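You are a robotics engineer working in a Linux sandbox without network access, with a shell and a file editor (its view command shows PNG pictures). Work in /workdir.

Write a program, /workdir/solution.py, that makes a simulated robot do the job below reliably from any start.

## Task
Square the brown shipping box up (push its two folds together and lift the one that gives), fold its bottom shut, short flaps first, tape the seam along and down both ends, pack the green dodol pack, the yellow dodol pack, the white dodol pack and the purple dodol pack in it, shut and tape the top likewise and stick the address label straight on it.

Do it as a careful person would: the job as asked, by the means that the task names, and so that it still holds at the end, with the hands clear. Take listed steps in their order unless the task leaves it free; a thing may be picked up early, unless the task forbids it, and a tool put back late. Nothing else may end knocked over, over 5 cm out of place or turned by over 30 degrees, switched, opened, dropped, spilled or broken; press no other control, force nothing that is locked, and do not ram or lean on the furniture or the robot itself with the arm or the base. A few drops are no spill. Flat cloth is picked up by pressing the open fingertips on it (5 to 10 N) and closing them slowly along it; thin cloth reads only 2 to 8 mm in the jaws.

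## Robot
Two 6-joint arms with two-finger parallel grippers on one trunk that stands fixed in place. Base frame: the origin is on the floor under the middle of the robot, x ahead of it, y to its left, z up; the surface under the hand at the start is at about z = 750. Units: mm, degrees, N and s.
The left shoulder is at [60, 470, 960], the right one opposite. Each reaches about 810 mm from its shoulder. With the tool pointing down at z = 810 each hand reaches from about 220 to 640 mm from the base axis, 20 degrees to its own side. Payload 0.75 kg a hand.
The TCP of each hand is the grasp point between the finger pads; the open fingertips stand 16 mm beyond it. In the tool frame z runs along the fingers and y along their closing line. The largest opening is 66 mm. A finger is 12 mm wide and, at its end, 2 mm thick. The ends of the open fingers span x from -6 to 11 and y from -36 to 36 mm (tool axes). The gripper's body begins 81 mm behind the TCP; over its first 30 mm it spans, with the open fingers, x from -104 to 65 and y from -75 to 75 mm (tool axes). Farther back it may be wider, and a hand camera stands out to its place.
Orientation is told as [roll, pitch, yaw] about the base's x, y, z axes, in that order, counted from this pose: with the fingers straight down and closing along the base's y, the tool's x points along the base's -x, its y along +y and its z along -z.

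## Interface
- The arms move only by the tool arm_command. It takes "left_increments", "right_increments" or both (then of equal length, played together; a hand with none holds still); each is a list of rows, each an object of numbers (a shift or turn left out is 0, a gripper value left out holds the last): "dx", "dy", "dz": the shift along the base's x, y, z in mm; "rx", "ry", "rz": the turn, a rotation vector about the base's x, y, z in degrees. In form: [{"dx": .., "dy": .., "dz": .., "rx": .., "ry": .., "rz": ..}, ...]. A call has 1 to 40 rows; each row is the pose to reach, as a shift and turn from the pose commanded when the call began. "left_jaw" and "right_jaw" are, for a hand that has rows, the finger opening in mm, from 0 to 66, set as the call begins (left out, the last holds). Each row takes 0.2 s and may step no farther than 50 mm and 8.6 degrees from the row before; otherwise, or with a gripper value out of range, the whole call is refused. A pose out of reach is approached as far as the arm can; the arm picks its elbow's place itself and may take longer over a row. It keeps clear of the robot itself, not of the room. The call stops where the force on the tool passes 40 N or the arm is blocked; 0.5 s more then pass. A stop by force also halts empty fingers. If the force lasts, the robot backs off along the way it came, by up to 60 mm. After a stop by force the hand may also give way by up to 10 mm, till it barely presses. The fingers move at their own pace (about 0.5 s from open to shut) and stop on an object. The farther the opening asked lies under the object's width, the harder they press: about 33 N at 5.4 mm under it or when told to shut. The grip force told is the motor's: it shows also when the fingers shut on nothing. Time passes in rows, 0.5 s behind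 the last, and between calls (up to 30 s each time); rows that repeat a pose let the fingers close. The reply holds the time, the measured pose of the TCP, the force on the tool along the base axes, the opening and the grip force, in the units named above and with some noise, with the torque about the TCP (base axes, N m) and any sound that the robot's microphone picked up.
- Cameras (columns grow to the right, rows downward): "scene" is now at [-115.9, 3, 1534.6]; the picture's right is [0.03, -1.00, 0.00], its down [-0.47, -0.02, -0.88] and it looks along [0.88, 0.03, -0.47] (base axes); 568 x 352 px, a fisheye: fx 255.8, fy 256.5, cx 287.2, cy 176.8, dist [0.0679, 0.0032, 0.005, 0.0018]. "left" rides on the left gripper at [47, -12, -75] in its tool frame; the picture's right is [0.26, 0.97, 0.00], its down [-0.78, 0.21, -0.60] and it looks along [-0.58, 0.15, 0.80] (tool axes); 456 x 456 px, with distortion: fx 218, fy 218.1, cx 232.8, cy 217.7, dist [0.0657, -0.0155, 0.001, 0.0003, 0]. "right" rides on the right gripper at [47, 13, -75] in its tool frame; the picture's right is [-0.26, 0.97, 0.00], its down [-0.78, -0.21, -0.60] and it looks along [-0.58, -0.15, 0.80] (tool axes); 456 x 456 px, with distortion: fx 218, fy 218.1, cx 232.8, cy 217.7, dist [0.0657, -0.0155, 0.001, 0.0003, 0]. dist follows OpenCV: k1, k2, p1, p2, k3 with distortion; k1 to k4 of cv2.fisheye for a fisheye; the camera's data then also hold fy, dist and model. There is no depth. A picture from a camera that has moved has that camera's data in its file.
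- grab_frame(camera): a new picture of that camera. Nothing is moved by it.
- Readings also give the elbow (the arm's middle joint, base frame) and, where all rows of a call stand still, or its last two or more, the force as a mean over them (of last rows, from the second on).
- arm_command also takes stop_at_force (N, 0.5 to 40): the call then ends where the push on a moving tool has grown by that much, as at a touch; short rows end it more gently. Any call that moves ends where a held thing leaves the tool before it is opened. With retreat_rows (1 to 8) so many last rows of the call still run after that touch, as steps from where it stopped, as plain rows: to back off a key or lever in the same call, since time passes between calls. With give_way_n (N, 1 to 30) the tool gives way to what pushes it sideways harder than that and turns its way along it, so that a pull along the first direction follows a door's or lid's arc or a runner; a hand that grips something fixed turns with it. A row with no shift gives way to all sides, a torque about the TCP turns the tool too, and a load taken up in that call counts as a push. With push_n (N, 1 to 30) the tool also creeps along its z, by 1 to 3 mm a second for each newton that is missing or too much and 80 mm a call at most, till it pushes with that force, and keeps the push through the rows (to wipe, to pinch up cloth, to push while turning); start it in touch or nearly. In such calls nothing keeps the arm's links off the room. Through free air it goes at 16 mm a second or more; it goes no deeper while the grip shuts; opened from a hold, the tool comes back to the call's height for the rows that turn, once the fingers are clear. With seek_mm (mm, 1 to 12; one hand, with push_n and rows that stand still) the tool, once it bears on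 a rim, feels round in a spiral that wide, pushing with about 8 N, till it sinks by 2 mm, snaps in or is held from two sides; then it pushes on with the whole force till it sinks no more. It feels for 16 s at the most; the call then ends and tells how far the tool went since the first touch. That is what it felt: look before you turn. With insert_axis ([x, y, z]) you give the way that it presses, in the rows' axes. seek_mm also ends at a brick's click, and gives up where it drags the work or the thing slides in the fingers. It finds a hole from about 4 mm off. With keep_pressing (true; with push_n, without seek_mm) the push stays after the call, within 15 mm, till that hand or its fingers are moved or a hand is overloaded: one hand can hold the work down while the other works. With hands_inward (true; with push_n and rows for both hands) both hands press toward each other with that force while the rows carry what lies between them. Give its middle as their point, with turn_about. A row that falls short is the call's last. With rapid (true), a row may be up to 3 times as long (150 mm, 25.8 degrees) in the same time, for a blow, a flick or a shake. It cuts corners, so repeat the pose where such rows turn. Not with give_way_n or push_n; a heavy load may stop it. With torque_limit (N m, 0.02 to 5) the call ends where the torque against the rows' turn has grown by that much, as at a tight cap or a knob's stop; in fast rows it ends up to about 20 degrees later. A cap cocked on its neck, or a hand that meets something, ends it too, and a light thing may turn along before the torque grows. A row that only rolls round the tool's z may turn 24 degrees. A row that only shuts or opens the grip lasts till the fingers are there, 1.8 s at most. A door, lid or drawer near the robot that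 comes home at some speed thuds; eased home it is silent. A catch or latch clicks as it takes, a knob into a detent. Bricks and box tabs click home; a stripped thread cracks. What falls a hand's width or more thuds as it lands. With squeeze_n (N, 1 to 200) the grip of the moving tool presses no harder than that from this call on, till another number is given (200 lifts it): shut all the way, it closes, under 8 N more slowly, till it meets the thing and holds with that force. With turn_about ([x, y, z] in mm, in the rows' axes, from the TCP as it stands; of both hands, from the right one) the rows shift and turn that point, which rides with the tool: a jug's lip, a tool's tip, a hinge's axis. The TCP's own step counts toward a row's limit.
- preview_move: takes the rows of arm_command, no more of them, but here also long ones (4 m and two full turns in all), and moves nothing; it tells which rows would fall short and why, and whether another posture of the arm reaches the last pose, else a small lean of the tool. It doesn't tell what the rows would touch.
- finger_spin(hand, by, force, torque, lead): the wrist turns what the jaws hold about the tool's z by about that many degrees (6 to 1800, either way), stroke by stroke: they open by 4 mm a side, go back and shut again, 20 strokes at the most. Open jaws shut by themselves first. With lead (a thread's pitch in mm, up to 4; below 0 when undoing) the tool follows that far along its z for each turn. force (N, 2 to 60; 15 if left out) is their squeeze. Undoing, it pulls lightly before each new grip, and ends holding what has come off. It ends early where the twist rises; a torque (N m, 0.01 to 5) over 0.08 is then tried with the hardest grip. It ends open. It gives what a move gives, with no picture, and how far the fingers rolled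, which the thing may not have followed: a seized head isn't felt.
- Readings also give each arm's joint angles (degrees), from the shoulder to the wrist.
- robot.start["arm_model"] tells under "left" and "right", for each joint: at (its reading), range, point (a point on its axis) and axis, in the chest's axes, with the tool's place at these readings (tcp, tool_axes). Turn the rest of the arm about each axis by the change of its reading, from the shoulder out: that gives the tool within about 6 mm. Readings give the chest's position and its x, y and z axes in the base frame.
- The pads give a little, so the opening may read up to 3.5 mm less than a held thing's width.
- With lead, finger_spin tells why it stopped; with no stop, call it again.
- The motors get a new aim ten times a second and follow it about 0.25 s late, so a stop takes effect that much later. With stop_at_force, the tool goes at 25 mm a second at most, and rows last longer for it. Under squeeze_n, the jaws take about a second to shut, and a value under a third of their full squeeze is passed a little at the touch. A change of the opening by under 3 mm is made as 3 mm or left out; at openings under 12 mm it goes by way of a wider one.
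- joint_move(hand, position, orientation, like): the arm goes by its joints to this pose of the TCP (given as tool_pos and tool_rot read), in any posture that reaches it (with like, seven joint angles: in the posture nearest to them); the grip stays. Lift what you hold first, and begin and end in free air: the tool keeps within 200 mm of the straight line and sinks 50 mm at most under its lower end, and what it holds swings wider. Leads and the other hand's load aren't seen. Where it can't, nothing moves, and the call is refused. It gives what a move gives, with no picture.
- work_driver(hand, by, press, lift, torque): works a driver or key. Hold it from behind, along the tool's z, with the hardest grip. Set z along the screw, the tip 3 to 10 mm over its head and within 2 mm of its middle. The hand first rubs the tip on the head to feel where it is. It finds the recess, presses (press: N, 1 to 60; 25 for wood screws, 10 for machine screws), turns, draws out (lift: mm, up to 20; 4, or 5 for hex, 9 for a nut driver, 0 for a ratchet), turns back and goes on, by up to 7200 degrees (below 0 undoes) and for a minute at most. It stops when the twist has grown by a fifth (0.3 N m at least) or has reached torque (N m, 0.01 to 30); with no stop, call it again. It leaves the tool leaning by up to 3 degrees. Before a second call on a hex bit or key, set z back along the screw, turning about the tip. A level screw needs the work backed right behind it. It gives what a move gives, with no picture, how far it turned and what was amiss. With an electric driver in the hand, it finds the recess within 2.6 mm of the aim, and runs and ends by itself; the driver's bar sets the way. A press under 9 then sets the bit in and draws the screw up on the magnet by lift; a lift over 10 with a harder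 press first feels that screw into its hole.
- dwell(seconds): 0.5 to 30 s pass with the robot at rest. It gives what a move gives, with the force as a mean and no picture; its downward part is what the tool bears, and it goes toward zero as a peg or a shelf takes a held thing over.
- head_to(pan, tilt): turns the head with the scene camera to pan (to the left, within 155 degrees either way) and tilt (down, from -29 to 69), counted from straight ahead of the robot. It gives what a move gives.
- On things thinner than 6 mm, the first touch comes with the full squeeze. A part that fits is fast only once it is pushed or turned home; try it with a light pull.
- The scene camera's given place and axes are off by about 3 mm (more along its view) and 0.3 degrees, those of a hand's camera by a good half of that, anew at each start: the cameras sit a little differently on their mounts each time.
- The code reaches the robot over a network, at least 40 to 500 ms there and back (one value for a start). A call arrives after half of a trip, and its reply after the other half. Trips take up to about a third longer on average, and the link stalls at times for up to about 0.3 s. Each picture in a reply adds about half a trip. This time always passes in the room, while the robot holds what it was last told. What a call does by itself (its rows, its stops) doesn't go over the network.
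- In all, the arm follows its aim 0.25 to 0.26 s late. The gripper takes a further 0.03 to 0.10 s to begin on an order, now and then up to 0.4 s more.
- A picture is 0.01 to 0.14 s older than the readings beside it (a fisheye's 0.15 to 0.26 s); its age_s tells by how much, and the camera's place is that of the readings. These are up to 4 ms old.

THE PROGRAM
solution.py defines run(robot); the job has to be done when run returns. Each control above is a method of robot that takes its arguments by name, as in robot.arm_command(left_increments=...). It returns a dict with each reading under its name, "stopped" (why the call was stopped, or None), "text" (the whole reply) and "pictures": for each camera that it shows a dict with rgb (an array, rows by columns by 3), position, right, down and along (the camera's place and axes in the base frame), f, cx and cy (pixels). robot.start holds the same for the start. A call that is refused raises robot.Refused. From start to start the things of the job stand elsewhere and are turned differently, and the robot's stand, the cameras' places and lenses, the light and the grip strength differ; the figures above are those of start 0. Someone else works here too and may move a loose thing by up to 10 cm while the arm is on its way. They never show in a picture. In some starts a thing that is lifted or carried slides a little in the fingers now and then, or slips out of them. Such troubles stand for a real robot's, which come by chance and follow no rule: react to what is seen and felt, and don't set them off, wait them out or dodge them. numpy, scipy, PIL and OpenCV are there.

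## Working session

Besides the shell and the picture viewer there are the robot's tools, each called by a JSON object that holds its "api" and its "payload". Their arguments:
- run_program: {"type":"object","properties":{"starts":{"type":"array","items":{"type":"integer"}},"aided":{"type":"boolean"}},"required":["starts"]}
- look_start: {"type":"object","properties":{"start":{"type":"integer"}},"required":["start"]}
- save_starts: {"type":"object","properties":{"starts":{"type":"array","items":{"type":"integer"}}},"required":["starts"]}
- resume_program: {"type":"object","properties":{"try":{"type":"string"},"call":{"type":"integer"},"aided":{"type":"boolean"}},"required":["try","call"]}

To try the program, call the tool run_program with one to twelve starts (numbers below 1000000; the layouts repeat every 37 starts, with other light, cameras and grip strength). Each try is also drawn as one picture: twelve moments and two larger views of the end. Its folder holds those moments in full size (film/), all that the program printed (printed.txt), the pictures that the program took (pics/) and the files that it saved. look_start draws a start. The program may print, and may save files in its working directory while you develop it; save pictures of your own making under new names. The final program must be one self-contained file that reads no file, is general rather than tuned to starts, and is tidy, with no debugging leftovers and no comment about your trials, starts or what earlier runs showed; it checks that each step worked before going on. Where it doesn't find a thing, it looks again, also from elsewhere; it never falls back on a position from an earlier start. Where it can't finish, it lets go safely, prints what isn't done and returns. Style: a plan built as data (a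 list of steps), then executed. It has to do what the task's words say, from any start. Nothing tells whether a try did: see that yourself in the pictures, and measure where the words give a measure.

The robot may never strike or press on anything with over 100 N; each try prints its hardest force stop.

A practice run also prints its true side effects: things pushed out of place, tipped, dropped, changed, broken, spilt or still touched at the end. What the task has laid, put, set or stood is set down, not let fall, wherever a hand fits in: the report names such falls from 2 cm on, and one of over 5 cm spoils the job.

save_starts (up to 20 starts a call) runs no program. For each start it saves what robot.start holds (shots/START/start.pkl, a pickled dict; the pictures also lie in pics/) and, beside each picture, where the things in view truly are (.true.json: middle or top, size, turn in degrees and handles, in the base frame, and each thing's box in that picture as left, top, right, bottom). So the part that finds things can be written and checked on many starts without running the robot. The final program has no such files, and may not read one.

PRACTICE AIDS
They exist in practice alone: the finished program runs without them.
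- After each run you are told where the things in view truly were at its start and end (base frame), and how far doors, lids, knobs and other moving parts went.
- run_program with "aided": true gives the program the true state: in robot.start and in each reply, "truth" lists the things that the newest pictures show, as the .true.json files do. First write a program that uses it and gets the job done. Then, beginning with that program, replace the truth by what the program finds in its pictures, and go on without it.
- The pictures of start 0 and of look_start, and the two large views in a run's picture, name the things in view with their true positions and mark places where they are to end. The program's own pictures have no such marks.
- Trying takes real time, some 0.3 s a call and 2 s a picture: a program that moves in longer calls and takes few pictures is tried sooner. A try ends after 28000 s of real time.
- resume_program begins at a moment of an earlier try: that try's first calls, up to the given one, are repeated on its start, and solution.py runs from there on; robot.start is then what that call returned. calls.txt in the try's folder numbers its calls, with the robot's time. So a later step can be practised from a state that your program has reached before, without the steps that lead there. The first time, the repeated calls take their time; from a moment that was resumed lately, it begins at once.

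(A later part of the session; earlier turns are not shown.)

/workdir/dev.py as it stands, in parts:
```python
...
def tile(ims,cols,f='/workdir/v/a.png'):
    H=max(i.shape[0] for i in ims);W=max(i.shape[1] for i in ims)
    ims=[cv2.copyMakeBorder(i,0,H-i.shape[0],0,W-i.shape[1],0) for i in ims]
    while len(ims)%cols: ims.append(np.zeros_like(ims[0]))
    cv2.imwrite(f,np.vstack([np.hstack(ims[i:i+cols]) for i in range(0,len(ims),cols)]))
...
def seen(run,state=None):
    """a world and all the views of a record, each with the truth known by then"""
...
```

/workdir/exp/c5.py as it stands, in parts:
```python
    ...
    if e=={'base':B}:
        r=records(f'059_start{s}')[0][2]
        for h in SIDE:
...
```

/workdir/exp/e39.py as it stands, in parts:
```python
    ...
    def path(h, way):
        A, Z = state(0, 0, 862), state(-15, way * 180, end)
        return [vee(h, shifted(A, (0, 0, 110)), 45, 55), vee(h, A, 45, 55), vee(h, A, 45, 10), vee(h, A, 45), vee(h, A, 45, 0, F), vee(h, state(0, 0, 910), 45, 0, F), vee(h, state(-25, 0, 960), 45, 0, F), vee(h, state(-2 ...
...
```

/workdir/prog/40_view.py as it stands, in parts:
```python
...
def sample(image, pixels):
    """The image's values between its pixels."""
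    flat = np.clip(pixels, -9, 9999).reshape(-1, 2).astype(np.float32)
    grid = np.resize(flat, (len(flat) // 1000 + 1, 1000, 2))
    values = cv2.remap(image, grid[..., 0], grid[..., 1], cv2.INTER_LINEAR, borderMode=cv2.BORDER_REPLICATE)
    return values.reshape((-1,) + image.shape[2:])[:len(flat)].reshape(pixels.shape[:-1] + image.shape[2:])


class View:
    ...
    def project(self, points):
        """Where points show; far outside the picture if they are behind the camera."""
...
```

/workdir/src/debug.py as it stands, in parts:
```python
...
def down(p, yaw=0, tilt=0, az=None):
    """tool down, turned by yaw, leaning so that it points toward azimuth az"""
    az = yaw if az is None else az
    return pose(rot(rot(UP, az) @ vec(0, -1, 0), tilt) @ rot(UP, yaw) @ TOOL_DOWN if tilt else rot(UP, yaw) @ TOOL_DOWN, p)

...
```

```bash
cd /workdir
cat exp/e13.py exp/e16.py exp/e23.py exp/e24.py exp/e39.py
```

```text
def run(robot):
    b = begin(robot)
    B = boxpose(snap(b, "scene", "s0").reply)
    def rep(tag, cam="scene"): show(b, tag); r = snap(b, cam, tag).reply; boxtruth(r); return boxpose(r)
    H = inv(B) @ b["right"].T
    def at(yaw, c): return pose(rot(UP, yaw) @ np.diag([1., -1, -1]), c) @ H
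    b.move("right", shifted(b["right"].aim, (0, 0, 20)), at(-45, (410, -150, 899)), at(-90, (400, -120, 899)), at(-90, (390, -75, 899)), step=20)
    b.move("right", at(-90, (390, -75, 878)), step=6)
    b.grip("right", 40)
    b.move("right", shifted(b["right"].aim, (0, 0, 70)), jaw=40)
    B = rep("turned")
    c = B[:3, 3]; yaw = math.degrees(math.atan2(B[1, 0], B[0, 0])) + 90
    S = pose(rot(UP, yaw), (c[0], c[1], 923))
    def finger(h, a, r, tilt, off=3.5):
        s = SIDE[h]; a = math.radians(a)
        u, w = r * math.sin(a) - off * math.cos(a), r * math.cos(a) + off * math.sin(a)
        return S @ touching(tool_axes(lean(-90 * s, tilt), (1, 0, 0)), (0, s * (110 - u), w), (3.5, 0, 16))
    def both(a, off=3.5): return {h: finger(h, a, 58, np.interp(a, (0, 90, 130), (50, 25, 15)) if h == "left" else np.interp(a, (0, 90), (50, 10)), off + 5) for h in SIDE}
    def go(*states, **kw): return b.go({h: [s[h] for s in states] for h in SIDE}, **kw)
    pre = both(0, 30)
    b.move("right", b["right"].aim, jaw=0); b.move("left", b["left"].aim, jaw=0)
    for h in SIDE:
        b.move(h, shifted(b[h].aim, (0, 0, 30)))
        b.swing(h, shifted(pre[h], (0, SIDE[h] * 30, 60)))
    go(pre); b.settle("left", "right")
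    def off(tag):
        T = {h: b[h].aim for h in SIDE}
        go({h: shifted(T[h], (0, 0, 30)) for h in SIDE}, {h: shifted(pre[h], (0, 0, 50)) for h in SIDE}, step=15); rep(tag)
    go(*[both(a) for a in (0, 15, 30, 45)], step=10); rep("a45")
    go(*[both(a) for a in (60, 75, 90)], step=10); rep("a90")
    off("r90")
    go(*[both(a) for a in (30, 45, 60, 75, 90, 105, 120, 130)], step=12); rep("a130")
    b.call("dwell", seconds=15)
    off("r130")

def run(robot):
    b = begin(robot)
    B = boxpose(snap(b, "scene", "s0").reply)
    def rep(tag, cam="scene"): boxtruth(snap(b, cam, tag).reply, tag + " t%.0f" % b.reply["time_s"])
    c = B[:3, 3]; yaw = math.degrees(math.atan2(B[1, 0], B[0, 0])) + 90
    S = pose(rot(UP, yaw), (c[0], c[1], 923))
    def finger(h, a, r, tilt, off=3.5):
        s = SIDE[h]; a = math.radians(a)
        u, w = r * math.sin(a) - off * math.cos(a), r * math.cos(a) + off * math.sin(a)
        return S @ touching(tool_axes(lean(-90 * s, tilt), (s, 0, 0)), (0, s * (110 - u), w), (11, 0, 16))
    def both(a, off=3.5): return {h: finger(h, a, 50, np.interp(a, (70, 90, 130, 150), (28, 25, 15, 10)), off) for h in SIDE}
    def go(*states, **kw): return b.go({h: [s[h] for s in states] for h in SIDE}, **kw)
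    pre = both(70, 25)
    for h in SIDE: b.swing(h, shifted(pre[h], (0, SIDE[h] * 10, 70)))
    go(pre); b.settle("left", "right")
    for top, secs in ((128, 30), (128, 60), (128, 120), (138, 20), (148, 20)):
        go(*[both(a) for a in (75, 90, 105, 120, top)], step=10)
        for k in range(max(1, secs // 30)): b.call("dwell", seconds=min(secs, 30))
        rep("a%d" % top)
        go(both(110), both(85), pre, step=12); rep("rest")
        if secs == 120 or top == 148:
            b.call("dwell", seconds=30); rep("later")

def run(robot):
    b = begin(robot)
    B = boxpose(snap(b, "scene", "s0").reply)
    def rep(tag, cam="scene"): show(b, tag); r = snap(b, cam, tag).reply; boxtruth(r); return boxpose(r)
    def go(*states, **kw):
        if b.go({h: [s[h] for s in states] for h in states[0]}, **kw): raise Failed("stop")
    go({h: shifted(b[h].aim, (0, 20 * SIDE[h], 60)) for h in SIDE}, {h: shifted(b[h].aim, (0, 130 * SIDE[h], 110)) for h in SIDE})
    grasp = B @ pose(tool_axes((0, 0, 1), (0, 1, 0)), (0, 81.75, -48 - 81 + 16))
    H = inv(B) @ grasp
    def at(yaw, c): return pose(rot(UP, yaw) @ np.diag([1., -1, -1]), c)
    path = [shifted(grasp, (0, 0, 70)), grasp, shifted(grasp, (0, 0, 20)), at(-45, (400, -70, 899)) @ H, at(-22, (400, -60, 899)) @ H, at(-22, (400, -60, 878)) @ H]
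    path, q0 = best_flip(b, "right", path)
    b.swing("right", path[0], q0)
    b.move("right", path[0], jaw=40); b.settle("right"); b.move("right", path[1], step=15); b.grip("right", 0)
    b.move("right", *path[2:5], step=20); b.move("right", path[5], step=6); b.grip("right", 40)
    b.move("right", shifted(b["right"].aim, (0, 0, 70)), jaw=40)
    B = rep("turned")
    if DRY: B = at(-22, (400, -60, 879))
    def station(B): return pose(rot(UP, wrap(math.degrees(math.atan2(B[1, 0], B[0, 0])), 180)), (B[0, 3], B[1, 3], 927))
    S = station(B)
    def spot(s, x, a, r, off):
        a = math.radians(a)
        u, w = r * math.sin(a) - off * math.cos(a), r * math.cos(a) + off * math.sin(a)
        return vec(x, s * (80 - u), w)
    def finger(h, a, r, tilt, off, turn=0):
        s = SIDE[h]
        return S @ touching(rot(UP, turn) @ tool_axes(lean(-90 * s, tilt), (s, 0, 0)), spot(s, -45, a, r, off + 3.5), (-4 if a < 90 - tilt else 11, 0, 16))
    def both(a, off=0): return {h: finger(h, a, 50, np.interp(a, (0, 90), (60, 45)), off) for h in SIDE}
    pre = both(0, 22)
    for h in SIDE:
        b.move(h, shifted(b[h].aim, (0, SIDE[h] * 40, 20)), jaw=66)
        b.swing(h, shifted(pre[h], (0, SIDE[h] * 30, 70)))
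    go(pre); b.settle("left", "right")
    go(both(0), both(15, -3), both(29, -5), both(45, -6), step=8); rep("a45")
    go(both(60, -7), both(75, -8), both(90, -10), step=8); rep("a90")
    b.call("dwell", seconds=15)
    b.move("right", finger("right", 90, 42, 50, -10), step=5)
    b.move("left", finger("left", 90, 60, 50, -5), finger("left", 90, 93, 52, -5), finger("left", 90, 93, 52, -14), step=6); B = rep("cross")
    b.move("right", shifted(b["right"].aim, (-15, -40, 70)), step=15)
    if not DRY: S = station(B)
    b.move("left", finger("left", 90, 80, 40, -20, 55), step=4, turn=4); rep("held")
    # gun
    G = pose(rot(UP, 10), (459, -498, 779))
    grasp = G @ down((-52, -18, -4), 180)
    H = inv(G @ down((-52, -18, -4), 0, 43) @ pose(rot(UP, 180))) @ G
    best = None
    for turn in (-120 - 2, 240 - 2):
        def held(p, yaw, at): R = rot(UP, yaw) @ rot(Y_AXIS, p) @ H[:3, :3].T; return pose(R, at)
        path = [shifted(grasp, (0, 0, 70)), grasp] + [shifted(grasp, G[:3, :3] @ vec(193 * (1 - math.cos(a)), 0, 193 * math.sin(a))) for a in (0.25, 0.5, 0.75)] + [held(43, 10 + turn * t, (450, -500 + 80 * t, 1000 + 50 * t)) for t in np.linspace(0, 1, 6)] + [held(85, 10 + turn, (500, -330, 1100))]
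        for q in postures("right", path[0]):
            qs = [q]
            for T in spaced({0: path[0]}, {0: path}, 30, 6)[0]:
                n = nearest_posture("right", T, qs[-1])
                if not in_range(n, 2) or np.abs(n - qs[-1]).max() > 40: break
                qs.append(n)
            else: best = path, q; print("gun path", turn, q, qs[-1])
    path, q = best
    b.move("right", shifted(b["right"].aim, (0, -80, 30)), jaw=46)
    b.swing("right", shifted(path[0], (0, 0, 80)), q)
    b.move("right", path[0]); b.settle("right"); snap(b, "right", "gun0"); b.move("right", grasp, step=15); show(b, "g", "right")
    b.grip("right", 0); snap(b, "right", "gun1")
    b["right"].load = (0.25, vec(50, 0, 45))
    b.move("right", *path[2:5], step=12)
    if not DRY: gun_in_hand(b, H, snap(b, "scene", "s1").reply)
    b["right"].load = (0.4, vec(50, 0, 45))
    b.move("right", path[5], step=12)
    if not DRY: gun_in_hand(b, H, snap(b, "scene", "s2").reply); snap(b, "right", "gun2")
    b.move("right", *path[6:], step=25, turn=7)
    if not DRY: gun_in_hand(b, H, snap(b, "scene", "s3").reply); snap(b, "right", "gun3")

def run(robot):
    b = begin(robot, sync=False)
    B = boxpose(snap(b, "scene", "s0").reply)
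    def rep(tag, cam="scene"): show(b, tag); r = snap(b, cam, tag).reply; boxtruth(r); return boxpose(r)
    def station(B): return pose(rot(UP, wrap(math.degrees(math.atan2(B[1, 0], B[0, 0])), 180)), (B[0, 3], B[1, 3], 930.5))
    S = station(B)
    def finger(h, x, y, z, tilt, turn=0, roll=0, which=0):
        s = SIDE[h]
        R = rot(UP, turn) @ rot(vec(0, 1, 0), roll) @ tool_axes(lean(-90 * s, tilt), (s, 0, 0))
        return S @ touching(R, (x, y, z), (11, which * s * 34, 16))
    b.swing("right", (finger("right", -45, -34, 0, 47), -8 * UP), b["right"].q)
    b.swing("left", (finger("left", -45, 31, 0, 45), -8 * UP), b["left"].q)
    b.move("right", (finger("right", -45, -38, 0, 55), -11 * UP), step=4, turn=3); rep("sync")
    b["left"].tip = vec(11, 34, 16)
    b.move("left", *[(finger("left", -11, 31, 0, tilt, turn, roll, 1), -7 * UP) for tilt, turn, roll in ((45, 0, 8), (40, 30, 10), (35, 60, 10))], step=5, turn=4); rep("swung")
    b["left"].tip = vec(11, 0, 16)
    b.move("left", (finger("left", -11, 31, 0, 35, 62, 0, 1), -14 * UP), step=4, turn=3); rep("both")
    b.move("right", finger("right", -45, -38, 12, 55), shifted(finger("right", -45, -80, 70, 55), (0, 0, 0)), step=12); rep("held")
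    # gun
    G = pose(rot(UP, 10), (459, -498, 779))
    grasp = G @ down((-52, -18, -4), 180)
    H = inv(G @ down((-52, -18, -4), 0, 38) @ pose(rot(UP, 180))) @ G
    best = None
    for turn in (-120 - 2, 240 - 2):
        def held(p, yaw, at): R = rot(UP, yaw) @ rot(Y_AXIS, p) @ H[:3, :3].T; return pose(R, at)
        path = [shifted(grasp, (0, 0, 70)), grasp] + [shifted(grasp, G[:3, :3] @ vec(193 * (1 - math.cos(a)), 0, 193 * math.sin(a))) for a in (0.25, 0.5, 0.75)] + [held(38, 10 + turn * t, (450, -500 + 80 * t, 1000 + 50 * t)) for t in np.linspace(0, 1, 6)] + [held(85, 10 + turn, (500, -330, 1100))]
        for q in postures("right", path[0]):
            qs = [q]
            for T, _ in spaced({0: path[0]}, {0: path}, 30, 6)[0]:
                n = nearest_posture("right", T, qs[-1])
                if not in_range(n, 2) or np.abs(n - qs[-1]).max() > 40: break
                qs.append(n)
            else: best = path, q; print("gun path", turn, q, qs[-1])
    path, q = best
    b.move("right", shifted(b["right"].aim, (0, -80, 30)), jaw=46)
    b.swing("right", shifted(path[0], (0, 0, 80)), q)
    b.move("right", path[0]); b.settle("right"); snap(b, "right", "gun0"); b.move("right", grasp, step=15); show(b, "g", "right")
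    b.grip("right", 0); snap(b, "right", "gun1")
    b["right"].load = (0.25, vec(50, 0, 45))
    b.move("right", *path[2:5], step=12)
    if not DRY: gun_in_hand(b, H, snap(b, "scene", "s1").reply)
    b["right"].load = (0.4, vec(50, 0, 45))
    b.move("right", path[5], step=12)
    if not DRY: gun_in_hand(b, H, snap(b, "scene", "s2").reply); snap(b, "right", "gun2")
    b.move("right", *path[6:], step=25, turn=7)
    if not DRY: gun_in_hand(b, H, snap(b, "scene", "s3").reply); snap(b, "right", "gun3")

def run(robot):
    b = begin(robot, sync=False)
    R, L = b["right"], b["left"]
    for h in SIDE: b.swing(h, b[h].T, b[h].q)
    S = station(boxpose(snap(b, "scene", "s0").reply), 862)
    yaw0 = math.degrees(math.atan2(S[1, 0], S[0, 0]))
    diag = unit((113.5, -83.5, 0))
    def state(turn, roll, z, xy=S[:2, 3]): return pose(rot(UP, yaw0 + turn) @ rot(diag, roll), (*xy, z))
    def vee(h, B, pitch, off=0, f=0, w=66):
        s = SIDE[h]
        az = -45 if h == "left" else 135
        flat = lean(az, 90)
        M = tool_axes(lean(az, 90 - pitch), np.cross(flat, UP))
        corner = vec(-s * 113.5, s * 83.5, 0)
        return B @ touching(M, corner + flat * (w / 2 - off - 7.5 * abs(math.sin(math.radians(pitch)))), (3.5, 0, 16)), B[:3, :3] @ diag * s * f
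    F = 9
    end = 750 + 930.5 - 862
    def path(h, way):
        A, Z = state(0, 0, 862), state(-15, way * 180, end)
        return [vee(h, shifted(A, (0, 0, 110)), 45, 55), vee(h, A, 45, 55), vee(h, A, 45, 10), vee(h, A, 45), vee(h, A, 45, 0, F), vee(h, state(0, 0, 910), 45, 0, F), vee(h, state(-25, 0, 960), 45, 0, F), vee(h, state(-28, 0, 1010), 0, 0, F)] + [vee(h, state(-28, way * a, 1010), 0, 0, F) for a in range(15, 181, 15)] + [vee(h, state(-25, way * 180, 920), -40, 0, F), vee(h, shifted(Z, (0, 0, 20)), -45, 0, F), vee(h, shifted(Z, (0, 0, -4)), -45, 0, F), vee(h, Z, -45), vee(h, Z, -45, 55), vee(h, shifted(Z, (0, 0, 160)), -45, 70)]
    for way in (1,):
        try: plans = {h: route(b, h, path(h, way)) for h in SIDE}; good = plans
        except Failed as e: print(way, e)
    P = {h: good[h][0] for h in SIDE}
    for h in SIDE:
        b[h].tip = vec(3.5, 0, 16); b.swing(h, P[h][0], good[h][1])
    def step(tag, i, j, **kw):
        stop = b.go({h: P[h][i:j] for h in SIDE}, **kw); r = snap(b, "scene", tag).reply
        with contextlib.redirect_stdout(io.StringIO()): B = boxpose(r)
        print(tag, *[b[h].T[:3, 3] - b[h].aim[:3, 3] for h in SIDE], *[nearest_posture(h, b[h].told, b[h].read_q) - b[h].read_q for h in SIDE], *[b[h].opening for h in SIDE])
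        if not DRY: print("   tips", *[apply(inv(B) @ b[h].T, (3.5, s * 33, 16)) for h in SIDE for s in (1, -1)])
        if stop: raise Failed("stop")
    b.go({h: P[h][1:3] for h in SIDE}, {h: 66 for h in SIDE}); b.settle(*SIDE)
    step("grip", 3, 5, step=4)
    step("up", 5, 6, step=10)
    step("high", 6, 8, step=15, turn=4)
    step("half", 8, 14, turn=5)
    step("k17", 14, 17, turn=5); step("k20", 17, 20, turn=5)
    step("low", 20, 22, step=15, turn=4)
    step("down", 22, 23, step=5)
    step("free", 23, 25, step=10, jaws={h: 66 for h in SIDE})
    step("away", 25, 26)
```

```bash
cd /workdir && cat exp/e40.py exp/e41.py exp/e42.py exp/e43.py exp/e45.py exp/e46.py exp/e47.py
```

```text
def run(robot):
    b = begin(robot, sync=False)
    R, L = b["right"], b["left"]
    diag = unit((113.5, -83.5, 0))
    def state(yaw, z, xy): return pose(rot(UP, yaw) @ rot(diag, 180), (*xy, z))
    def vee(h, B, pitch, off=0, f=0, w=66):
        s = SIDE[h]
        az = -45 if h == "left" else 135
        flat = lean(az, 90)
        M = tool_axes(lean(az, 90 - pitch), np.cross(flat, UP))
        corner = vec(-s * 113.5, s * 83.5, 0)
        return B @ touching(M, corner + flat * (w / 2 - off - 7.5 * abs(math.sin(math.radians(pitch)))), (3.5, 0, 16)), B[:3, :3] @ diag * s * f
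    F, end = 9, 818.5
    for h in SIDE:
        a = b[h]; a.tip = vec(3.5, 0, 16)
    for h in SIDE: b.swing(h, vee(h, state(-51, 1010, (398, -54.5)), 0, 0, F), b[h].q)
    Z = state(-38, end, (400, -100))
    def go(*states, **kw): return b.go({h: [vee(h, *s) for s in states] for h in SIDE}, **kw)
    go((state(-48, 920, (400, -90)), -40, 0, F), (shifted(Z, (0, 0, 20)), -45, 0, F), step=15, turn=4); quiet_box(b, "low")
    go((shifted(Z, (0, 0, -4)), -45, 0, F), step=5); print(errs(b))
    go((Z, -45), (Z, -45, 50), (shifted(Z, (0, 0, 170)), -45, 70), step=15)
    B, t = quiet_box(b, "down")
    if DRY: B = pose(rot(UP, -110), (400, -100, 801.5))
    # turn by a pinch
    b.move("left", shifted(L.aim, (-30, 120, 80)))
    S = station(B, B[2, 3]); yaw = math.degrees(math.atan2(S[1, 0], S[0, 0]))
    if yaw > 0: S = S @ pose(rot(UP, 180)); yaw -= 180
    def at(y, c): return pose(rot(UP, y), c)
    opts = []
    for flip in (0, 180):
        H = pose(tool_axes((0, 0, -1), (0, 1, 0)) @ rot(UP, flip), (0, -81.75, 48 + 81 - 16))
        g = S @ H
        opts.append([shifted(g, (0, 0, 70)), g, shifted(g, (0, 0, 20)), at((yaw - 25) / 2, (400, -95, 822)) @ H, at(-25, (400, -55, 822)) @ H, at(-25, (400, -55, 800)) @ H])
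    path, q = route(b, "right", *opts)
    R.tip = L.tip = vec(0, 0, 16)
    b.move("right", shifted(R.aim, (0, -40, 60)), jaw=40)
    b.swing("right", path[0], q)
    b.move("right", path[1], step=15); b.grip("right", 0); print("pinch", R.opening)
    b.move("right", *path[2:5], step=20); b.move("right", path[5], step=6); b.grip("right", 40)
    b.move("right", shifted(R.aim, (0, 0, 90)), jaw=66)
    B, t = quiet_box(b, "turned")
    if DRY: B = at(-25, (400, -55, 801.5))
    # flare
    S = station(B, B[2, 3] + 48)
    def wedge(h, y, z): s = SIDE[h]; return S @ touching(tool_axes(lean(-90 * s, 20), (-s, 0, 0)), (-45, s * y, z), (0, 0, 16))
    print("camera inward", wedge("left", 0, 0)[:3, 0] @ S[:3, 1])
    for h in SIDE:
        path, q = route(b, h, [wedge(h, 60, 125), wedge(h, 50, 56), wedge(h, 103, 32)])
        b.swing(h, path[0], q)
    b.go({h: [wedge(h, 50, 100), wedge(h, 50, 56)] for h in SIDE}, {h: 66 for h in SIDE}, step=20); print(errs(b))
    b.go({h: [wedge(h, 80, 46), wedge(h, 105, 32)] for h in SIDE}, step=8); print(errs(b))
    b.call("dwell", seconds=5); quiet_box(b, "flared")
    b.go({h: [wedge(h, 70, 70), wedge(h, 90, 130), wedge(h, 200, 180)] for h in SIDE}, step=20)
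    b.move("right", shifted(R.aim, (0, -100, 0)))
    B, t = quiet_box(b, "open")
    if DRY: B = at(-25, (400, -55, 801.5))
    S = station(B, 757.5)
    slots = [(58, 0, 25, 15), (-35, 0, 10, -15), (58, 36, 25, 15), (-35, 36, 10, -15)]
    packs = {"green": (346, 207, -170), "yellow": (328, 98, 1), "white": (467, 196, -100), "purple": (449, 111, 2)}
    for (name, (x, y, yaw)), (u, z, lam, back) in zip(packs.items(), slots):
        k = name + " dodol pack"
        if k in t: (x, y, _), yaw = t[k]["centre"], t[k]["yaw"]
        H = pose(tool_axes(lean(0, lam), (0, 1, 0)), (-back, 0, 30))
        out = H @ pose(None, (0, 0, -70))
        put = S @ pose(None, (u, 0, z))
        over = [S @ pose(tool_axes(lean(0, 25), (0, 1, 0)), (-35, 0, 225)), put @ H @ pose(None, (0, 0, -12)), shifted(put @ H, (0, 0, -2))]
        if lam < 20: over.insert(1, shifted(put @ H, (0, 0, 125 - z)))
        else: over.insert(1, blend(over[0], over[1], 0.5))
        opts = []
        for flip in (0, 180):
            P = at(yaw + flip, (x, y, 750))
            opts.append([P @ out, P @ H, shifted(P @ H, (0, 0, 60)), shifted(P @ H, (0, 0, 225))] + over)
        path, q = route(b, "left", *opts)
        b.swing("left", shifted(path[0], (0, 0, 60)), q)
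        b.move("left", path[0], jaw=64); b.settle("left"); snap(b, "left", "pre_" + name)
        b.move("left", path[1], step=15); print(errs(b, "left"))
        b.grip("left", 0, squeeze_n=12); print("grip", L.opening, b.reply["left_finger_force"])
        L.load = (0.15, vec(0, 0, 12))
        b.move("left", *path[2:5], step=30); snap(b, "left", "over_" + name)
        b.move("left", *path[5:7], step=15); print(errs(b, "left"))
        b.move("left", path[7], step=5); print(errs(b, "left"))
        L.load = (0, vec(0, 0, 0))
        b.grip("left", 62, squeeze_n=200); print(heard(b))
        b.move("left", path[6], path[5], path[4], step=20)
        v = snap(b, "left", "put_" + name); tt = truth(v.reply)
        if k in tt: print(name, apply(inv(S), tt[k]["centre"]), tt[k]["yaw"], tt[k].get("tilt"))
        b.move("left", shifted(path[4], (0, 200, 30)))
        B, t = quiet_box(b, name)
        if not DRY: S = station(B, 757.5)

def run(robot):
    b = begin(robot, sync=False)
    R, L = b["right"], b["left"]
    for h in SIDE: b.swing(h, b[h].T, b[h].q)
    def at(y, c): return pose(rot(UP, y), c)
    H = pose(tool_axes(lean(0, 40), (0, 1, 0)), (-22, 0, 28))
    P, Q = at(0, (330, 98, 750)), at(-20, (340, 215, 750))
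    path, q = route(b, "left", [P @ H @ pose(None, (0, 0, -70)), P @ H, shifted(P @ H, (-5, 5, 20)), shifted(Q @ H, (0, 0, 20)), shifted(Q @ H, (0, 0, -2)), shifted(Q @ H, (0, 0, 70))])
    b.swing("left", shifted(path[0], (-30, 60, 130)), q); b.move("left", path[0], jaw=60); b.settle("left"); b.move("left", path[1], step=15)
    b.grip("left", 0, squeeze_n=12); b.move("left", *path[2:4], step=20); b.move("left", path[4], step=6); b.grip("left", 62, squeeze_n=200); b.move("left", path[5])
    B, t = quiet_box(b, "open")
    if DRY: B = at(-25, (400, -55, 801.5))
    S = station(B, 757.5)
    slots = [(-35, 0, 10, -15), (58, 36, 25, 15), (-35, 36, 10, -15)]
    packs = {"yellow": (340, 215, -20), "white": (467, 196, -100), "purple": (449, 111, 2)}
    for (name, (x, y, yaw)), (u, z, lam, back) in zip(packs.items(), slots):
        k = name + " dodol pack"
        if k in t and not DRY: (x, y, _), yaw = t[k]["centre"], t[k]["yaw"]
        H = pose(tool_axes(lean(0, lam), (0, 1, 0)), (-back, 0, 30))
        out = H @ pose(None, (0, 0, -70))
        put = S @ pose(None, (u, 0, z))
        over = [S @ pose(tool_axes(lean(0, 25), (0, 1, 0)), (-35, 0, 225)), put @ H @ pose(None, (0, 0, -12)), shifted(put @ H, (0, 0, -2))]
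        if lam < 20: over.insert(1, shifted(put @ H, (0, 0, 125 - z)))
        else: over.insert(1, blend(over[0], over[1], 0.5))
        opts = []
        for flip in (0, 180):
            P = at(yaw + flip, (x, y, 750))
            if name == "purple": P = P @ pose(None, (0, 0, 18)) @ pose(rot((1, 0, 0), -18 if flip == 0 else 18)) @ pose(None, (0, 0, -19))
            opts.append([P @ out, P @ H, shifted(P @ H, (0, 0, 60)), shifted(P @ H, (0, 0, 225))] + over)
        path, q = route(b, "left", *opts)
        b.swing("left", shifted(path[0], (0, 30, 130)), q)
        b.move("left", path[0], jaw=64); b.settle("left"); snap(b, "left", "pre_" + name)
        b.move("left", path[1], step=15); print(errs(b, "left"))
        b.grip("left", 0, squeeze_n=12); print("grip", L.opening, b.reply["left_finger_force"])
        L.load = (0.15, vec(0, 0, 12))
        b.move("left", *path[2:5], step=30); snap(b, "left", "over_" + name)
        b.move("left", *path[5:7], step=15); print(errs(b, "left"))
        b.move("left", path[7], step=5); print(errs(b, "left"))
        L.load = (0, vec(0, 0, 0))
        b.grip("left", 62, squeeze_n=200); print(heard(b))
        b.move("left", path[6], path[5], path[4], step=20)
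        v = snap(b, "left", "put_" + name); tt = truth(v.reply)
        if k in tt: print(name, apply(inv(S), tt[k]["centre"]), tt[k]["yaw"], tt[k].get("tilt"))
        b.move("left", shifted(path[4], (0, 200, 30)))
        B, t = quiet_box(b, name)
        if not DRY: S = station(B, 757.5)

def run(robot):
    b = begin(robot, sync=False)
    R, L = b["right"], b["left"]
    for h in SIDE: b.swing(h, b[h].T, b[h].q)
    B, t = quiet_box(b, "open")
    if DRY: B = pose(rot(UP, -24.6), (400, -57, 800))
    S = station(B, 844)
    def rep(tag, cam=None):
        print(errs(b), "gap %.0f" % hands_gap(b)); B = quiet_box(b, tag)[0]
        if cam: snap(b, cam, tag + cam)
        return B
    def arc(a, r, off):
        a = math.radians(a)
        return r * math.sin(a) - off * math.cos(a), r * math.cos(a) + off * math.sin(a)
    def normal(a): return math.cos(math.radians(a)), math.sin(math.radians(a))
    V = tool_axes((0, 0, -1), (1, 0, 0))
    def far(a, r=58, off=3.5, f=0):
        u, w = arc(a, r, off); c, s = normal(a)
        return S @ touching(V, (110 - u, -50, w), (3.5, 33, 16)), S[:3, :3] @ vec(-c, 0, -s) * f
    def near(a, r=55, off=3.5, f=0):
        u, w = arc(a, r, off); c, s = normal(a)
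        return S @ touching(tool_axes(lean(0, 48), (0, -1, 0)), (u - 110, 25, w), (-4 if a < 42 else 11, 0, 16)), S[:3, :3] @ vec(c, 0, -s) * f
    print("camera left", far(0)[0][:3, 0] @ S[:3, 1], "camera up", near(0)[0][2, 0])
    pre = {"right": far(0, 58, 20)[0], "left": near(0, 55, 25)[0]}
    for h, f in (("right", far), ("left", near)):
        path, q = route(b, h, [shifted(pre[h], (0, 0, 80)), pre[h], f(45), f(90)])
        b.swing(h, path[0], q)
    b.go({h: [pre[h]] for h in SIDE}, {"left": 30, "right": 66}, step=20); b.settle("left", "right"); rep("pre")
    angles = (0, 15, 30, 45, 60, 75, 90)
    b.go({"right": [far(a, f=7 * a / 90) for a in angles], "left": [near(a, f=6 * a / 90) for a in angles[:-1] + (95,)]}, step=8); rep("short"); b.call("dwell", seconds=10)
    R.tip = vec(3.5, 0, 16)
    b.move("right", far(90, 77, 1, 10), step=4); rep("slid")
    b.move("left", near(90, 55, 10), near(60, 55, 30), shifted(near(0, 55, 25)[0], (0, 30, 60)), step=15); rep("let", "right")
    b.move("right", far(90, 77, -8, 20), step=4); rep("deep")
    def long(h, a, r=None, off=3.5, f=0, tilt=None):
        r = np.interp(a, (35, 80), (72, 50)) if r is None else r
        x = np.interp(a, (50, 90), (0, -45))
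        s = SIDE[h]; u, w = arc(a, r, off); c, sn = normal(a)
        tilt = np.interp(a, (0, 90), (60, 45)) if tilt is None else tilt
        return S @ touching(tool_axes(lean(-90 * s, tilt), (s, 0, 0)), (x, s * (80 - u), w + 4), (-4 if a < 90 - tilt else 11, 0, 16)), S[:3, :3] @ vec(0, -s * c, -sn) * f
    def fold(h):
        p = long(h, -17, 72, 25)[0]
        path, q = route(b, h, [shifted(p, (0, 0, 90)), p, long(h, 45), long(h, 90)] + [finger(station(B, 851.5), h, -11, 31, 0, 35, 62, 0, 1)] * (h == 'left'))
        b.swing(h, path[0], q); b.move(h, p, jaw=66, step=20); b.settle(h)
        for part in ((-17, 0, 15), (30,), (44, 46, 60), (75, 90)):
            if b.move(h, *[long(h, a, f=max(0, (12 if h == "left" else 10) * a / 90)) for a in part], step=8): raise Failed("stop")
            B2 = rep(h + str(part[-1]))
            if not DRY and np.linalg.norm(B2[:2, 3] - B[:2, 3]) > 15: raise Failed("moved")
    fold("left")
    b.move("left", long("left", 90, f=18))
    b.move("right", far(90, 77, 10)[0], far(90, 77, 110)[0], shifted(far(90, 77, 130)[0], (-30, -90, 0)), step=20); rep("off")
    fold("right")
    b.call("dwell", seconds=15)
    S = station(quiet_box(b, "both")[0] if not DRY else B, 851.5)
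    b.move("right", (finger(S, "right", -45, -38, 0, 55), -11 * UP), step=4, turn=3)
    L.tip = vec(11, 34, 16)
    b.move("left", *[(finger(S, "left", -11, 31, 0, tilt, turn, roll, 1), -7 * UP) for tilt, turn, roll in ((45, 0, 8), (40, 30, 10), (35, 60, 10))], step=5, turn=4); rep("swung")
    L.tip = vec(11, 0, 16)
    b.move("left", (finger(S, "left", -11, 31, 0, 35, 62, 0, 1), -14 * UP), step=4, turn=3)
    b.move("right", finger(S, "right", -45, -38, 12, 55), finger(S, "right", -45, -80, 70, 55), step=12); rep("held")

def run(robot):
    b = begin(robot, sync=False)
    R, L = b["right"], b["left"]
    B, t = quiet_box(b, "open")
    S = station(B, 851.5)
    b.swing("left", (finger(S, "left", -35, 31, 0, 45), -16 * UP), L.q)
    b.swing("right", R.T, R.q)
    b.move("right", (finger(S, "right", -20, -36, 16, 48), -7 * UP), (finger(S, "right", -45, -34, 0, 47), -10 * UP), step=6)
    b.call("dwell", seconds=15)
    S = station(quiet_box(b, "both")[0], 851.5)
    b.move("right", (finger(S, "right", -45, -38, 0, 55), -11 * UP), step=4, turn=3)
    L.tip = vec(11, 34, 16)
    b.move("left", *[(finger(S, "left", -11, 31, 0, tilt, turn, roll, 1), -7 * UP) for tilt, turn, roll in ((45, 0, 8), (40, 30, 10), (35, 60, 10))], step=5, turn=4)
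    L.tip = vec(11, 0, 16)
    b.move("left", (finger(S, "left", -11, 31, 0, 35, 62, 0, 1), -14 * UP), step=4, turn=3)
    b.move("right", finger(S, "right", -45, -38, 12, 55), finger(S, "right", -45, -80, 70, 55), step=12)
    S = station(quiet_box(b, "held")[0], 851.5)
    H = gun_pick(b)
    R.tip = apply(H, ROLLER)
    at = lambda *a, **k: roller_at(S, H, *a, **k)
    def step(tag, *poses, **kw):
        if b.move("right", *poses, **dict(dict(step=6, turn=3, hold=2), **kw)): raise Failed("stop")
        h = heard(b); r = snap(b, "scene", tag).reply
        if not DRY: gun_report(b, tag, r, S, H, h)
    b.move("right", at(150, 40, 0, -130), at(150, -20, 0, 0), at(145, -58), turn=5); b.settle("right")
    step("touch", at(130, -58), at(124, -58), at(124, -58, f=(-7, 0)))
    step("up", at(124, -12, f=(-7, 0)))
    step("top", at(124, -2, f=(-5, 0)), at(121, 7, f=(-4, -4)), at(113, 10, f=(-2, -6)), at(100, 10, 3, f=(-1, -8)), at(35, 10, 10, f=(-1, -8)))
    b.swing("left", finger(S, "left", -11, 31, 3, 35, 62, 0, 1), L.q)
    b.move("left", finger(S, "left", -11, 31, 15, 35, 62, 0, 1), finger(S, "left", 10, 90, 40, 50, 30), step=12)
    step("free", at(-30, 10, 30, f=(0, -6)), at(-80, 10, 50, f=(0, -6)))
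    S = station(quiet_box(b, "mid")[0], 851.5)
    hold = lambda z: finger(S, "left", 45, 8, z, 50, 25)
    b.move("left", hold(25), hold(0), (hold(0), -16 * UP), step=8)
    step("edge2", at(-112, 10, 52, f=(0, -6)), at(-118, 8, 52, f=(0, -4)), at(-127, 0, 54, f=(0, -1)), at(-127, -5, 55))
    step("wall", at(-123.5, -6, 55), at(-123.5, -8, 55, f=(2, 0)), at(-123.5, -25, 55, f=(3, 0)), at(-123.5, -42, 55, f=(5, 0)), at(-123.5, -60, 55, f=(6, 0)))
    step("t40", at(-124, -60, 40, f=(3, 0)), at(-128, -60, 30, f=(3, 0)))
    step("away", at(-150, -60, 30), at(-160, 20, 20, -30), at(-160, 60, 20, -160), step=15)
    b.move("left", hold(30), shifted(hold(100), (-30, 130, 0)))
    gun_back(b)
    quiet_box(b, "end")

def run(robot):
    b = begin(robot, sync=False)
    R, L = b["right"], b["left"]
    R.load = (0.4, vec(50, 0, 45))
    r = snap(b, "scene", "s0").reply
    S = station(quiet_box(b, "held")[0], 851.5)
    L.tip = vec(11, 0, 16)
    b.swing("left", (finger(S, "left", -11, 31, 0, 35, 62, 0, 1), -26 * UP), L.q)
    quiet_box(b, "pressed")
    H = gun_in_hand(b, GUN_H, r)
    R.tip = apply(H, ROLLER)
    b.swing("right", R.T, R.q)
    at = lambda *a, **k: roller_at(S, H, *a, **k)
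    def measure():
        if DRY or "red tape gun" not in truth(b.reply): return H
        with contextlib.redirect_stdout(io.StringIO()): return gun_in_hand(b, H, b.reply)
    def step(*poses, **kw):
        if b.move("right", *poses, **dict(dict(step=5, turn=3), **kw)): raise Failed("stop")
        G = inv(S) @ R.T @ measure()
        print(apply(G, ROLLER).round().astype(int).tolist(), "t%.0f" % math.degrees(math.atan2(G[0, 0], -G[2, 0])), R.opening, "".join(heard(b))[7:], end=" | ")
    b.move("right", at(150, 40, 0, -130), at(150, -20, 0, 0), at(145, -52), turn=5); b.settle("right")
    snap(b, "scene"); H = measure()
    step(at(130, -52), at(123.5, -52), at(123.5, -52, f=(-3, 0)), hold=2)
    for z in (-44, -36, -28, -20, -10): step(at(123.5, z, f=(-3, 0)))
    step(at(123.5, -2, f=(-2, 0))); step(at(125, 8), at(122, 20), at(103, 20)); H = measure()
    step(at(103, 10), at(103, 10, f=(0, -8)), hold=2)
    for x in (90, 75, 55, 35): step(at(x, 10, (100 - x) / 6.5, f=(0, -8)))
    print(); snap(b, "scene", "a")
    b.move("left", finger(S, "left", -11, 31, 0, 35, 62, 0, 1), finger(S, "left", -11, 31, 15, 35, 62, 0, 1), finger(S, "left", 10, 90, 40, 50, 30), step=12)
    for x, t in ((10, 18), (-15, 27), (-40, 36)): step(at(x, 10, t, f=(0, -9)))
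    H = measure()
    S = station(quiet_box(b, "mid")[0], 851.5)
    for x, t in ((-60, 42), (-80, 46)): step(at(x, 10, t, f=(0, -9)))
    hold = lambda z: finger(S, "left", 45, 8, z, 50, 25)
    b.move("left", hold(25), hold(0), (hold(0), -20 * UP), step=8)
    for x, t in ((-92, 48), (-104, 50), (-113, 52)): step(at(x, 10, t, f=(0, -9)))
    for a, f in ((30, 6), (60, 4), (90, 3)):
        c, s = math.cos(math.radians(a)), math.sin(math.radians(a))
        step(at(-113.5 - 10 * s, 10 * c, 55, f=(f * s, -f * c)), step=3)
    for z in (-8, -16, -26, -36, -46, -56): step(at(-123.5, z, 57, f=(3.5, 0)))
    print(); snap(b, "scene", "b")
    step(at(-124, -56, 45, f=(3, 0))); step(at(-126, -56, 35, f=(3, 0)))
    step(at(-150, -56, 35)); step(at(-160, 20, 20, -30), at(-160, 60, 20, -160), step=15)
    b.move("left", hold(30), shifted(hold(100), (-30, 130, 0)))
    print(); quiet_box(b, "end")

def run(robot):
    b = begin(robot, sync=False)
    R, L = b["right"], b["left"]
    R.load = (0.4, vec(50, 0, 45))
    for h in SIDE: b.swing(h, b[h].T, b[h].q)
    S = pose(rot(UP, -35.4), (424, -49, 851.5))
    gun_back(b)
    T = aim_cam("right", apply(S, (190, -40, 70)), apply(S, (113, 0, -30)), up=S[:3, 0] * -1 + UP, below=-10)
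    b.swing("right", shifted(T, (0, -50, 100))); b.move("right", T); snap(b, "right", "far")
    b.move("right", shifted(T, (0, -150, 150)))
    T = aim_cam("left", apply(S, (-200, 20, 70)), apply(S, (-113, 0, -30)), up=S[:3, 0] + UP, below=-10)
    b.move("left", shifted(L.aim, (-50, 50, 60)))
    b.swing("left", shifted(T, (0, 50, 100))); b.move("left", T); snap(b, "left", "near")
    b.move("left", shifted(T, (0, 100, 100)))
    def label(tag):
        for cam in ("scene", "left"): v = snap(b, cam, tag + cam)
        for r in (v.reply,):
            x = truth(r).get("address label")
            print(tag, L.opening, heard(b), x and {k: x[k] for k in x if k not in ("name", "box")}, "in tool", x and apply(inv(L.T), x["centre"]))
    def hand(F, tip, pitch, flip): return F @ touching(tool_axes(lean(0, 90 - pitch), (0, 0, flip)), tip, (3.5, 0, 16))
    F = pose(None, (518, 158, 825))
    opts = [[hand(F, (-40, 0, 18), 20, f), hand(F, (12, 0, 0), 20, f), hand(F, (12, 0, 25), 10, f), hand(F, (-10, 0, 90), 10, f), hand(F, (-60, 0, 120), 20, f), hand(S, (-22, -25, 90), 30, f), hand(S, (-22, -25, 39), 30, f), hand(S, (-32, -25, 4), 33, f)] for f in (1, -1)]
    path, q = route(b, "left", *opts)
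    print("camera side", path[0][:3, 0])
    b.swing("left", shifted(path[0], (0, 0, 80)), q); b.move("left", path[0], jaw=24); b.settle("left"); label("pre")
    b.move("left", path[1], step=8); label("at")
    b.grip("left", 0); label("pinch")
    b.move("left", path[2], step=5); label("up")
    b.move("left", path[3], step=8); label("off")
    b.move("left", path[4], path[5], step=20); label("over")

def run(robot):
    b = begin(robot, sync=False)
    R, L = b["right"], b["left"]
    for h in SIDE: b.swing(h, b[h].T, b[h].q)
    S = pose(rot(UP, -35.4), (424, -49, 851.5))
    def label(tag, *cams):
        for cam in cams or ("left",): v = snap(b, cam, tag + cam)
        x = truth(v.reply).get("address label")
        print(tag, L.opening, heard(b), errs(b), x and (apply(inv(S), x["centre"]), x["yaw"], x["tilt"], x["foot_top_z"]))
    def hand(tip, pitch): return S @ touching(tool_axes(lean(0, 90 - pitch), (0, 0, 1)), tip, (3.5, 0, 16))
    def press(x, z, f=0): return S @ touching(tool_axes(lean(90, 20), (0, 1, 0)) if 0 else rot((1, 0, 0), 0) @ tool_axes((0, 0, -1), (0, 1, 0)), (x, -25, z), (3.5, 0, 16)), -f * UP
    path, q = route(b, "right", [press(35, 90), press(35, 0), press(-40, 0)])
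    b.move("left", hand((-18, -25, 60), 30), step=10); b.settle("left")
    b.move("left", hand((-18, -25, 44), 30), step=4); label("touch")
    b.move("left", hand((-26, -25, 28), 28), hand((-31, -25, 14), 27), hand((-33, -25, 5), 27), step=4); label("low")
    b.swing("right", shifted(path[0][0], (0, -60, 60)), q); b.move("right", path[0], jaw=36); b.settle("right"); label("see", "right")
    b.move("right", press(33, 12)); b.move("right", press(33, 0), press(33, 0, 8), step=4); print("gap", hands_gap(b)); label("press", "right")
    b.move("right", press(15, 0, 8), step=4); print("gap", hands_gap(b))
    b.move("left", hand((-33, -25, 9), 27), jaw=12, hold=3); label("open", "right", "left")
    b.move("left", hand((-55, -25, 9), 27), step=3); label("back", "right", "left")
    b.move("left", hand((-100, 0, 40), 27), hand((-140, 120, 120), 27), step=15)
    b.move("right", press(-38, 0, 8), step=4); b.move("right", press(-38, 70), press(20, 90)); label("done", "scene", "right")
```

```bash
cd /workdir && cat > exp/t1.py <<'E'
import sys; sys.path.insert(0,'/workdir')
from dev import *
ims=[]
for s in (23,36):
    w,views=seen(f'059_start{s}',2); v=views[18]
    xs,ys=np.arange(900,100,-1.5),np.arange(400,-900,-1.5)
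    P=np.stack(np.meshgrid(xs,ys,750,indexing='ij'),-1)[:,:,0]
    im=np.clip(sample(v.rgb/v.gains.astype(np.float32),v.project(P)),0,255).astype(np.uint8)[:,:,::-1].copy()
    for x in range(200,900,100): cv2.line(im,(0,int((900-x)/1.5)),(12,int((900-x)/1.5)),(0,255,0)); cv2.putText(im,str(x),(14,int((900-x)/1.5)+4),0,.4,(0,255,0))
    for y in range(-800,400,100): cv2.line(im,(int((400-y)/1.5),0),(int((400-y)/1.5),12),(0,255,0)); cv2.putText(im,str(y),(int((400-y)/1.5)-12,24),0,.4,(0,255,0))
    ims.append(im)
tile(ims,2)
E
python3 exp/t1.py
```

```text
(no output)
```

View /workdir/v/a.png

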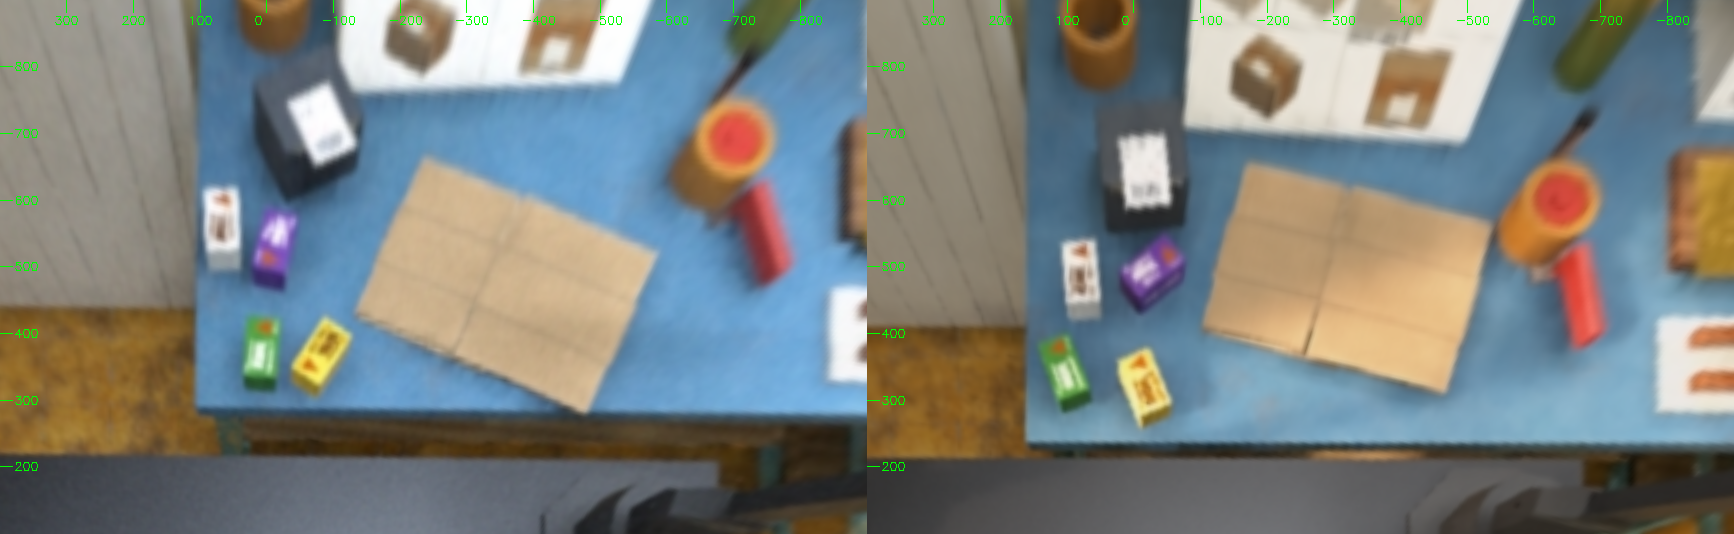

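```bash
cd /workdir && cat > exp/t2.py <<'E'
import sys; sys.path.insert(0,'/workdir')
from dev import *
w,views=seen('059_start23',2); e=views[18].eye; print(e)
ims=[]
for v in views[2:18]:
    im=np.clip(v.rgb/v.gains,0,255).astype(np.uint8)[:,:,::-1].copy()
    for z,c in ((780,(0,0,255)),(820,(0,255,255)),(860,(0,255,0)),(900,(255,255,0))):
        x=e[0]+(213-e[0])*(e[2]-z)/(e[2]-750)
        for p in v.project(np.array([(x,y,z) for y in range(-550,551,25)],float)):
            if np.abs(p).max()<999: cv2.circle(im,tuple(p.round().astype(int).tolist()),1,c,-1)
    x=w.near_edge+460
    for z in (750,850,950,1050):
        for p in v.project(np.array([(x,y,z) for y in range(-530,-100,25)],float)):
            if np.abs(p).max()<999: cv2.circle(im,tuple(p.round().astype(int).tolist()),1,(255,0,255),-1)
    ims.append(im)
tile([ims[i] for i in (0,1,2,3,8,9,10,11)],4)
E
python3 exp/t2.py
```

```text
[-137.2  -15.9 1495. ]
```

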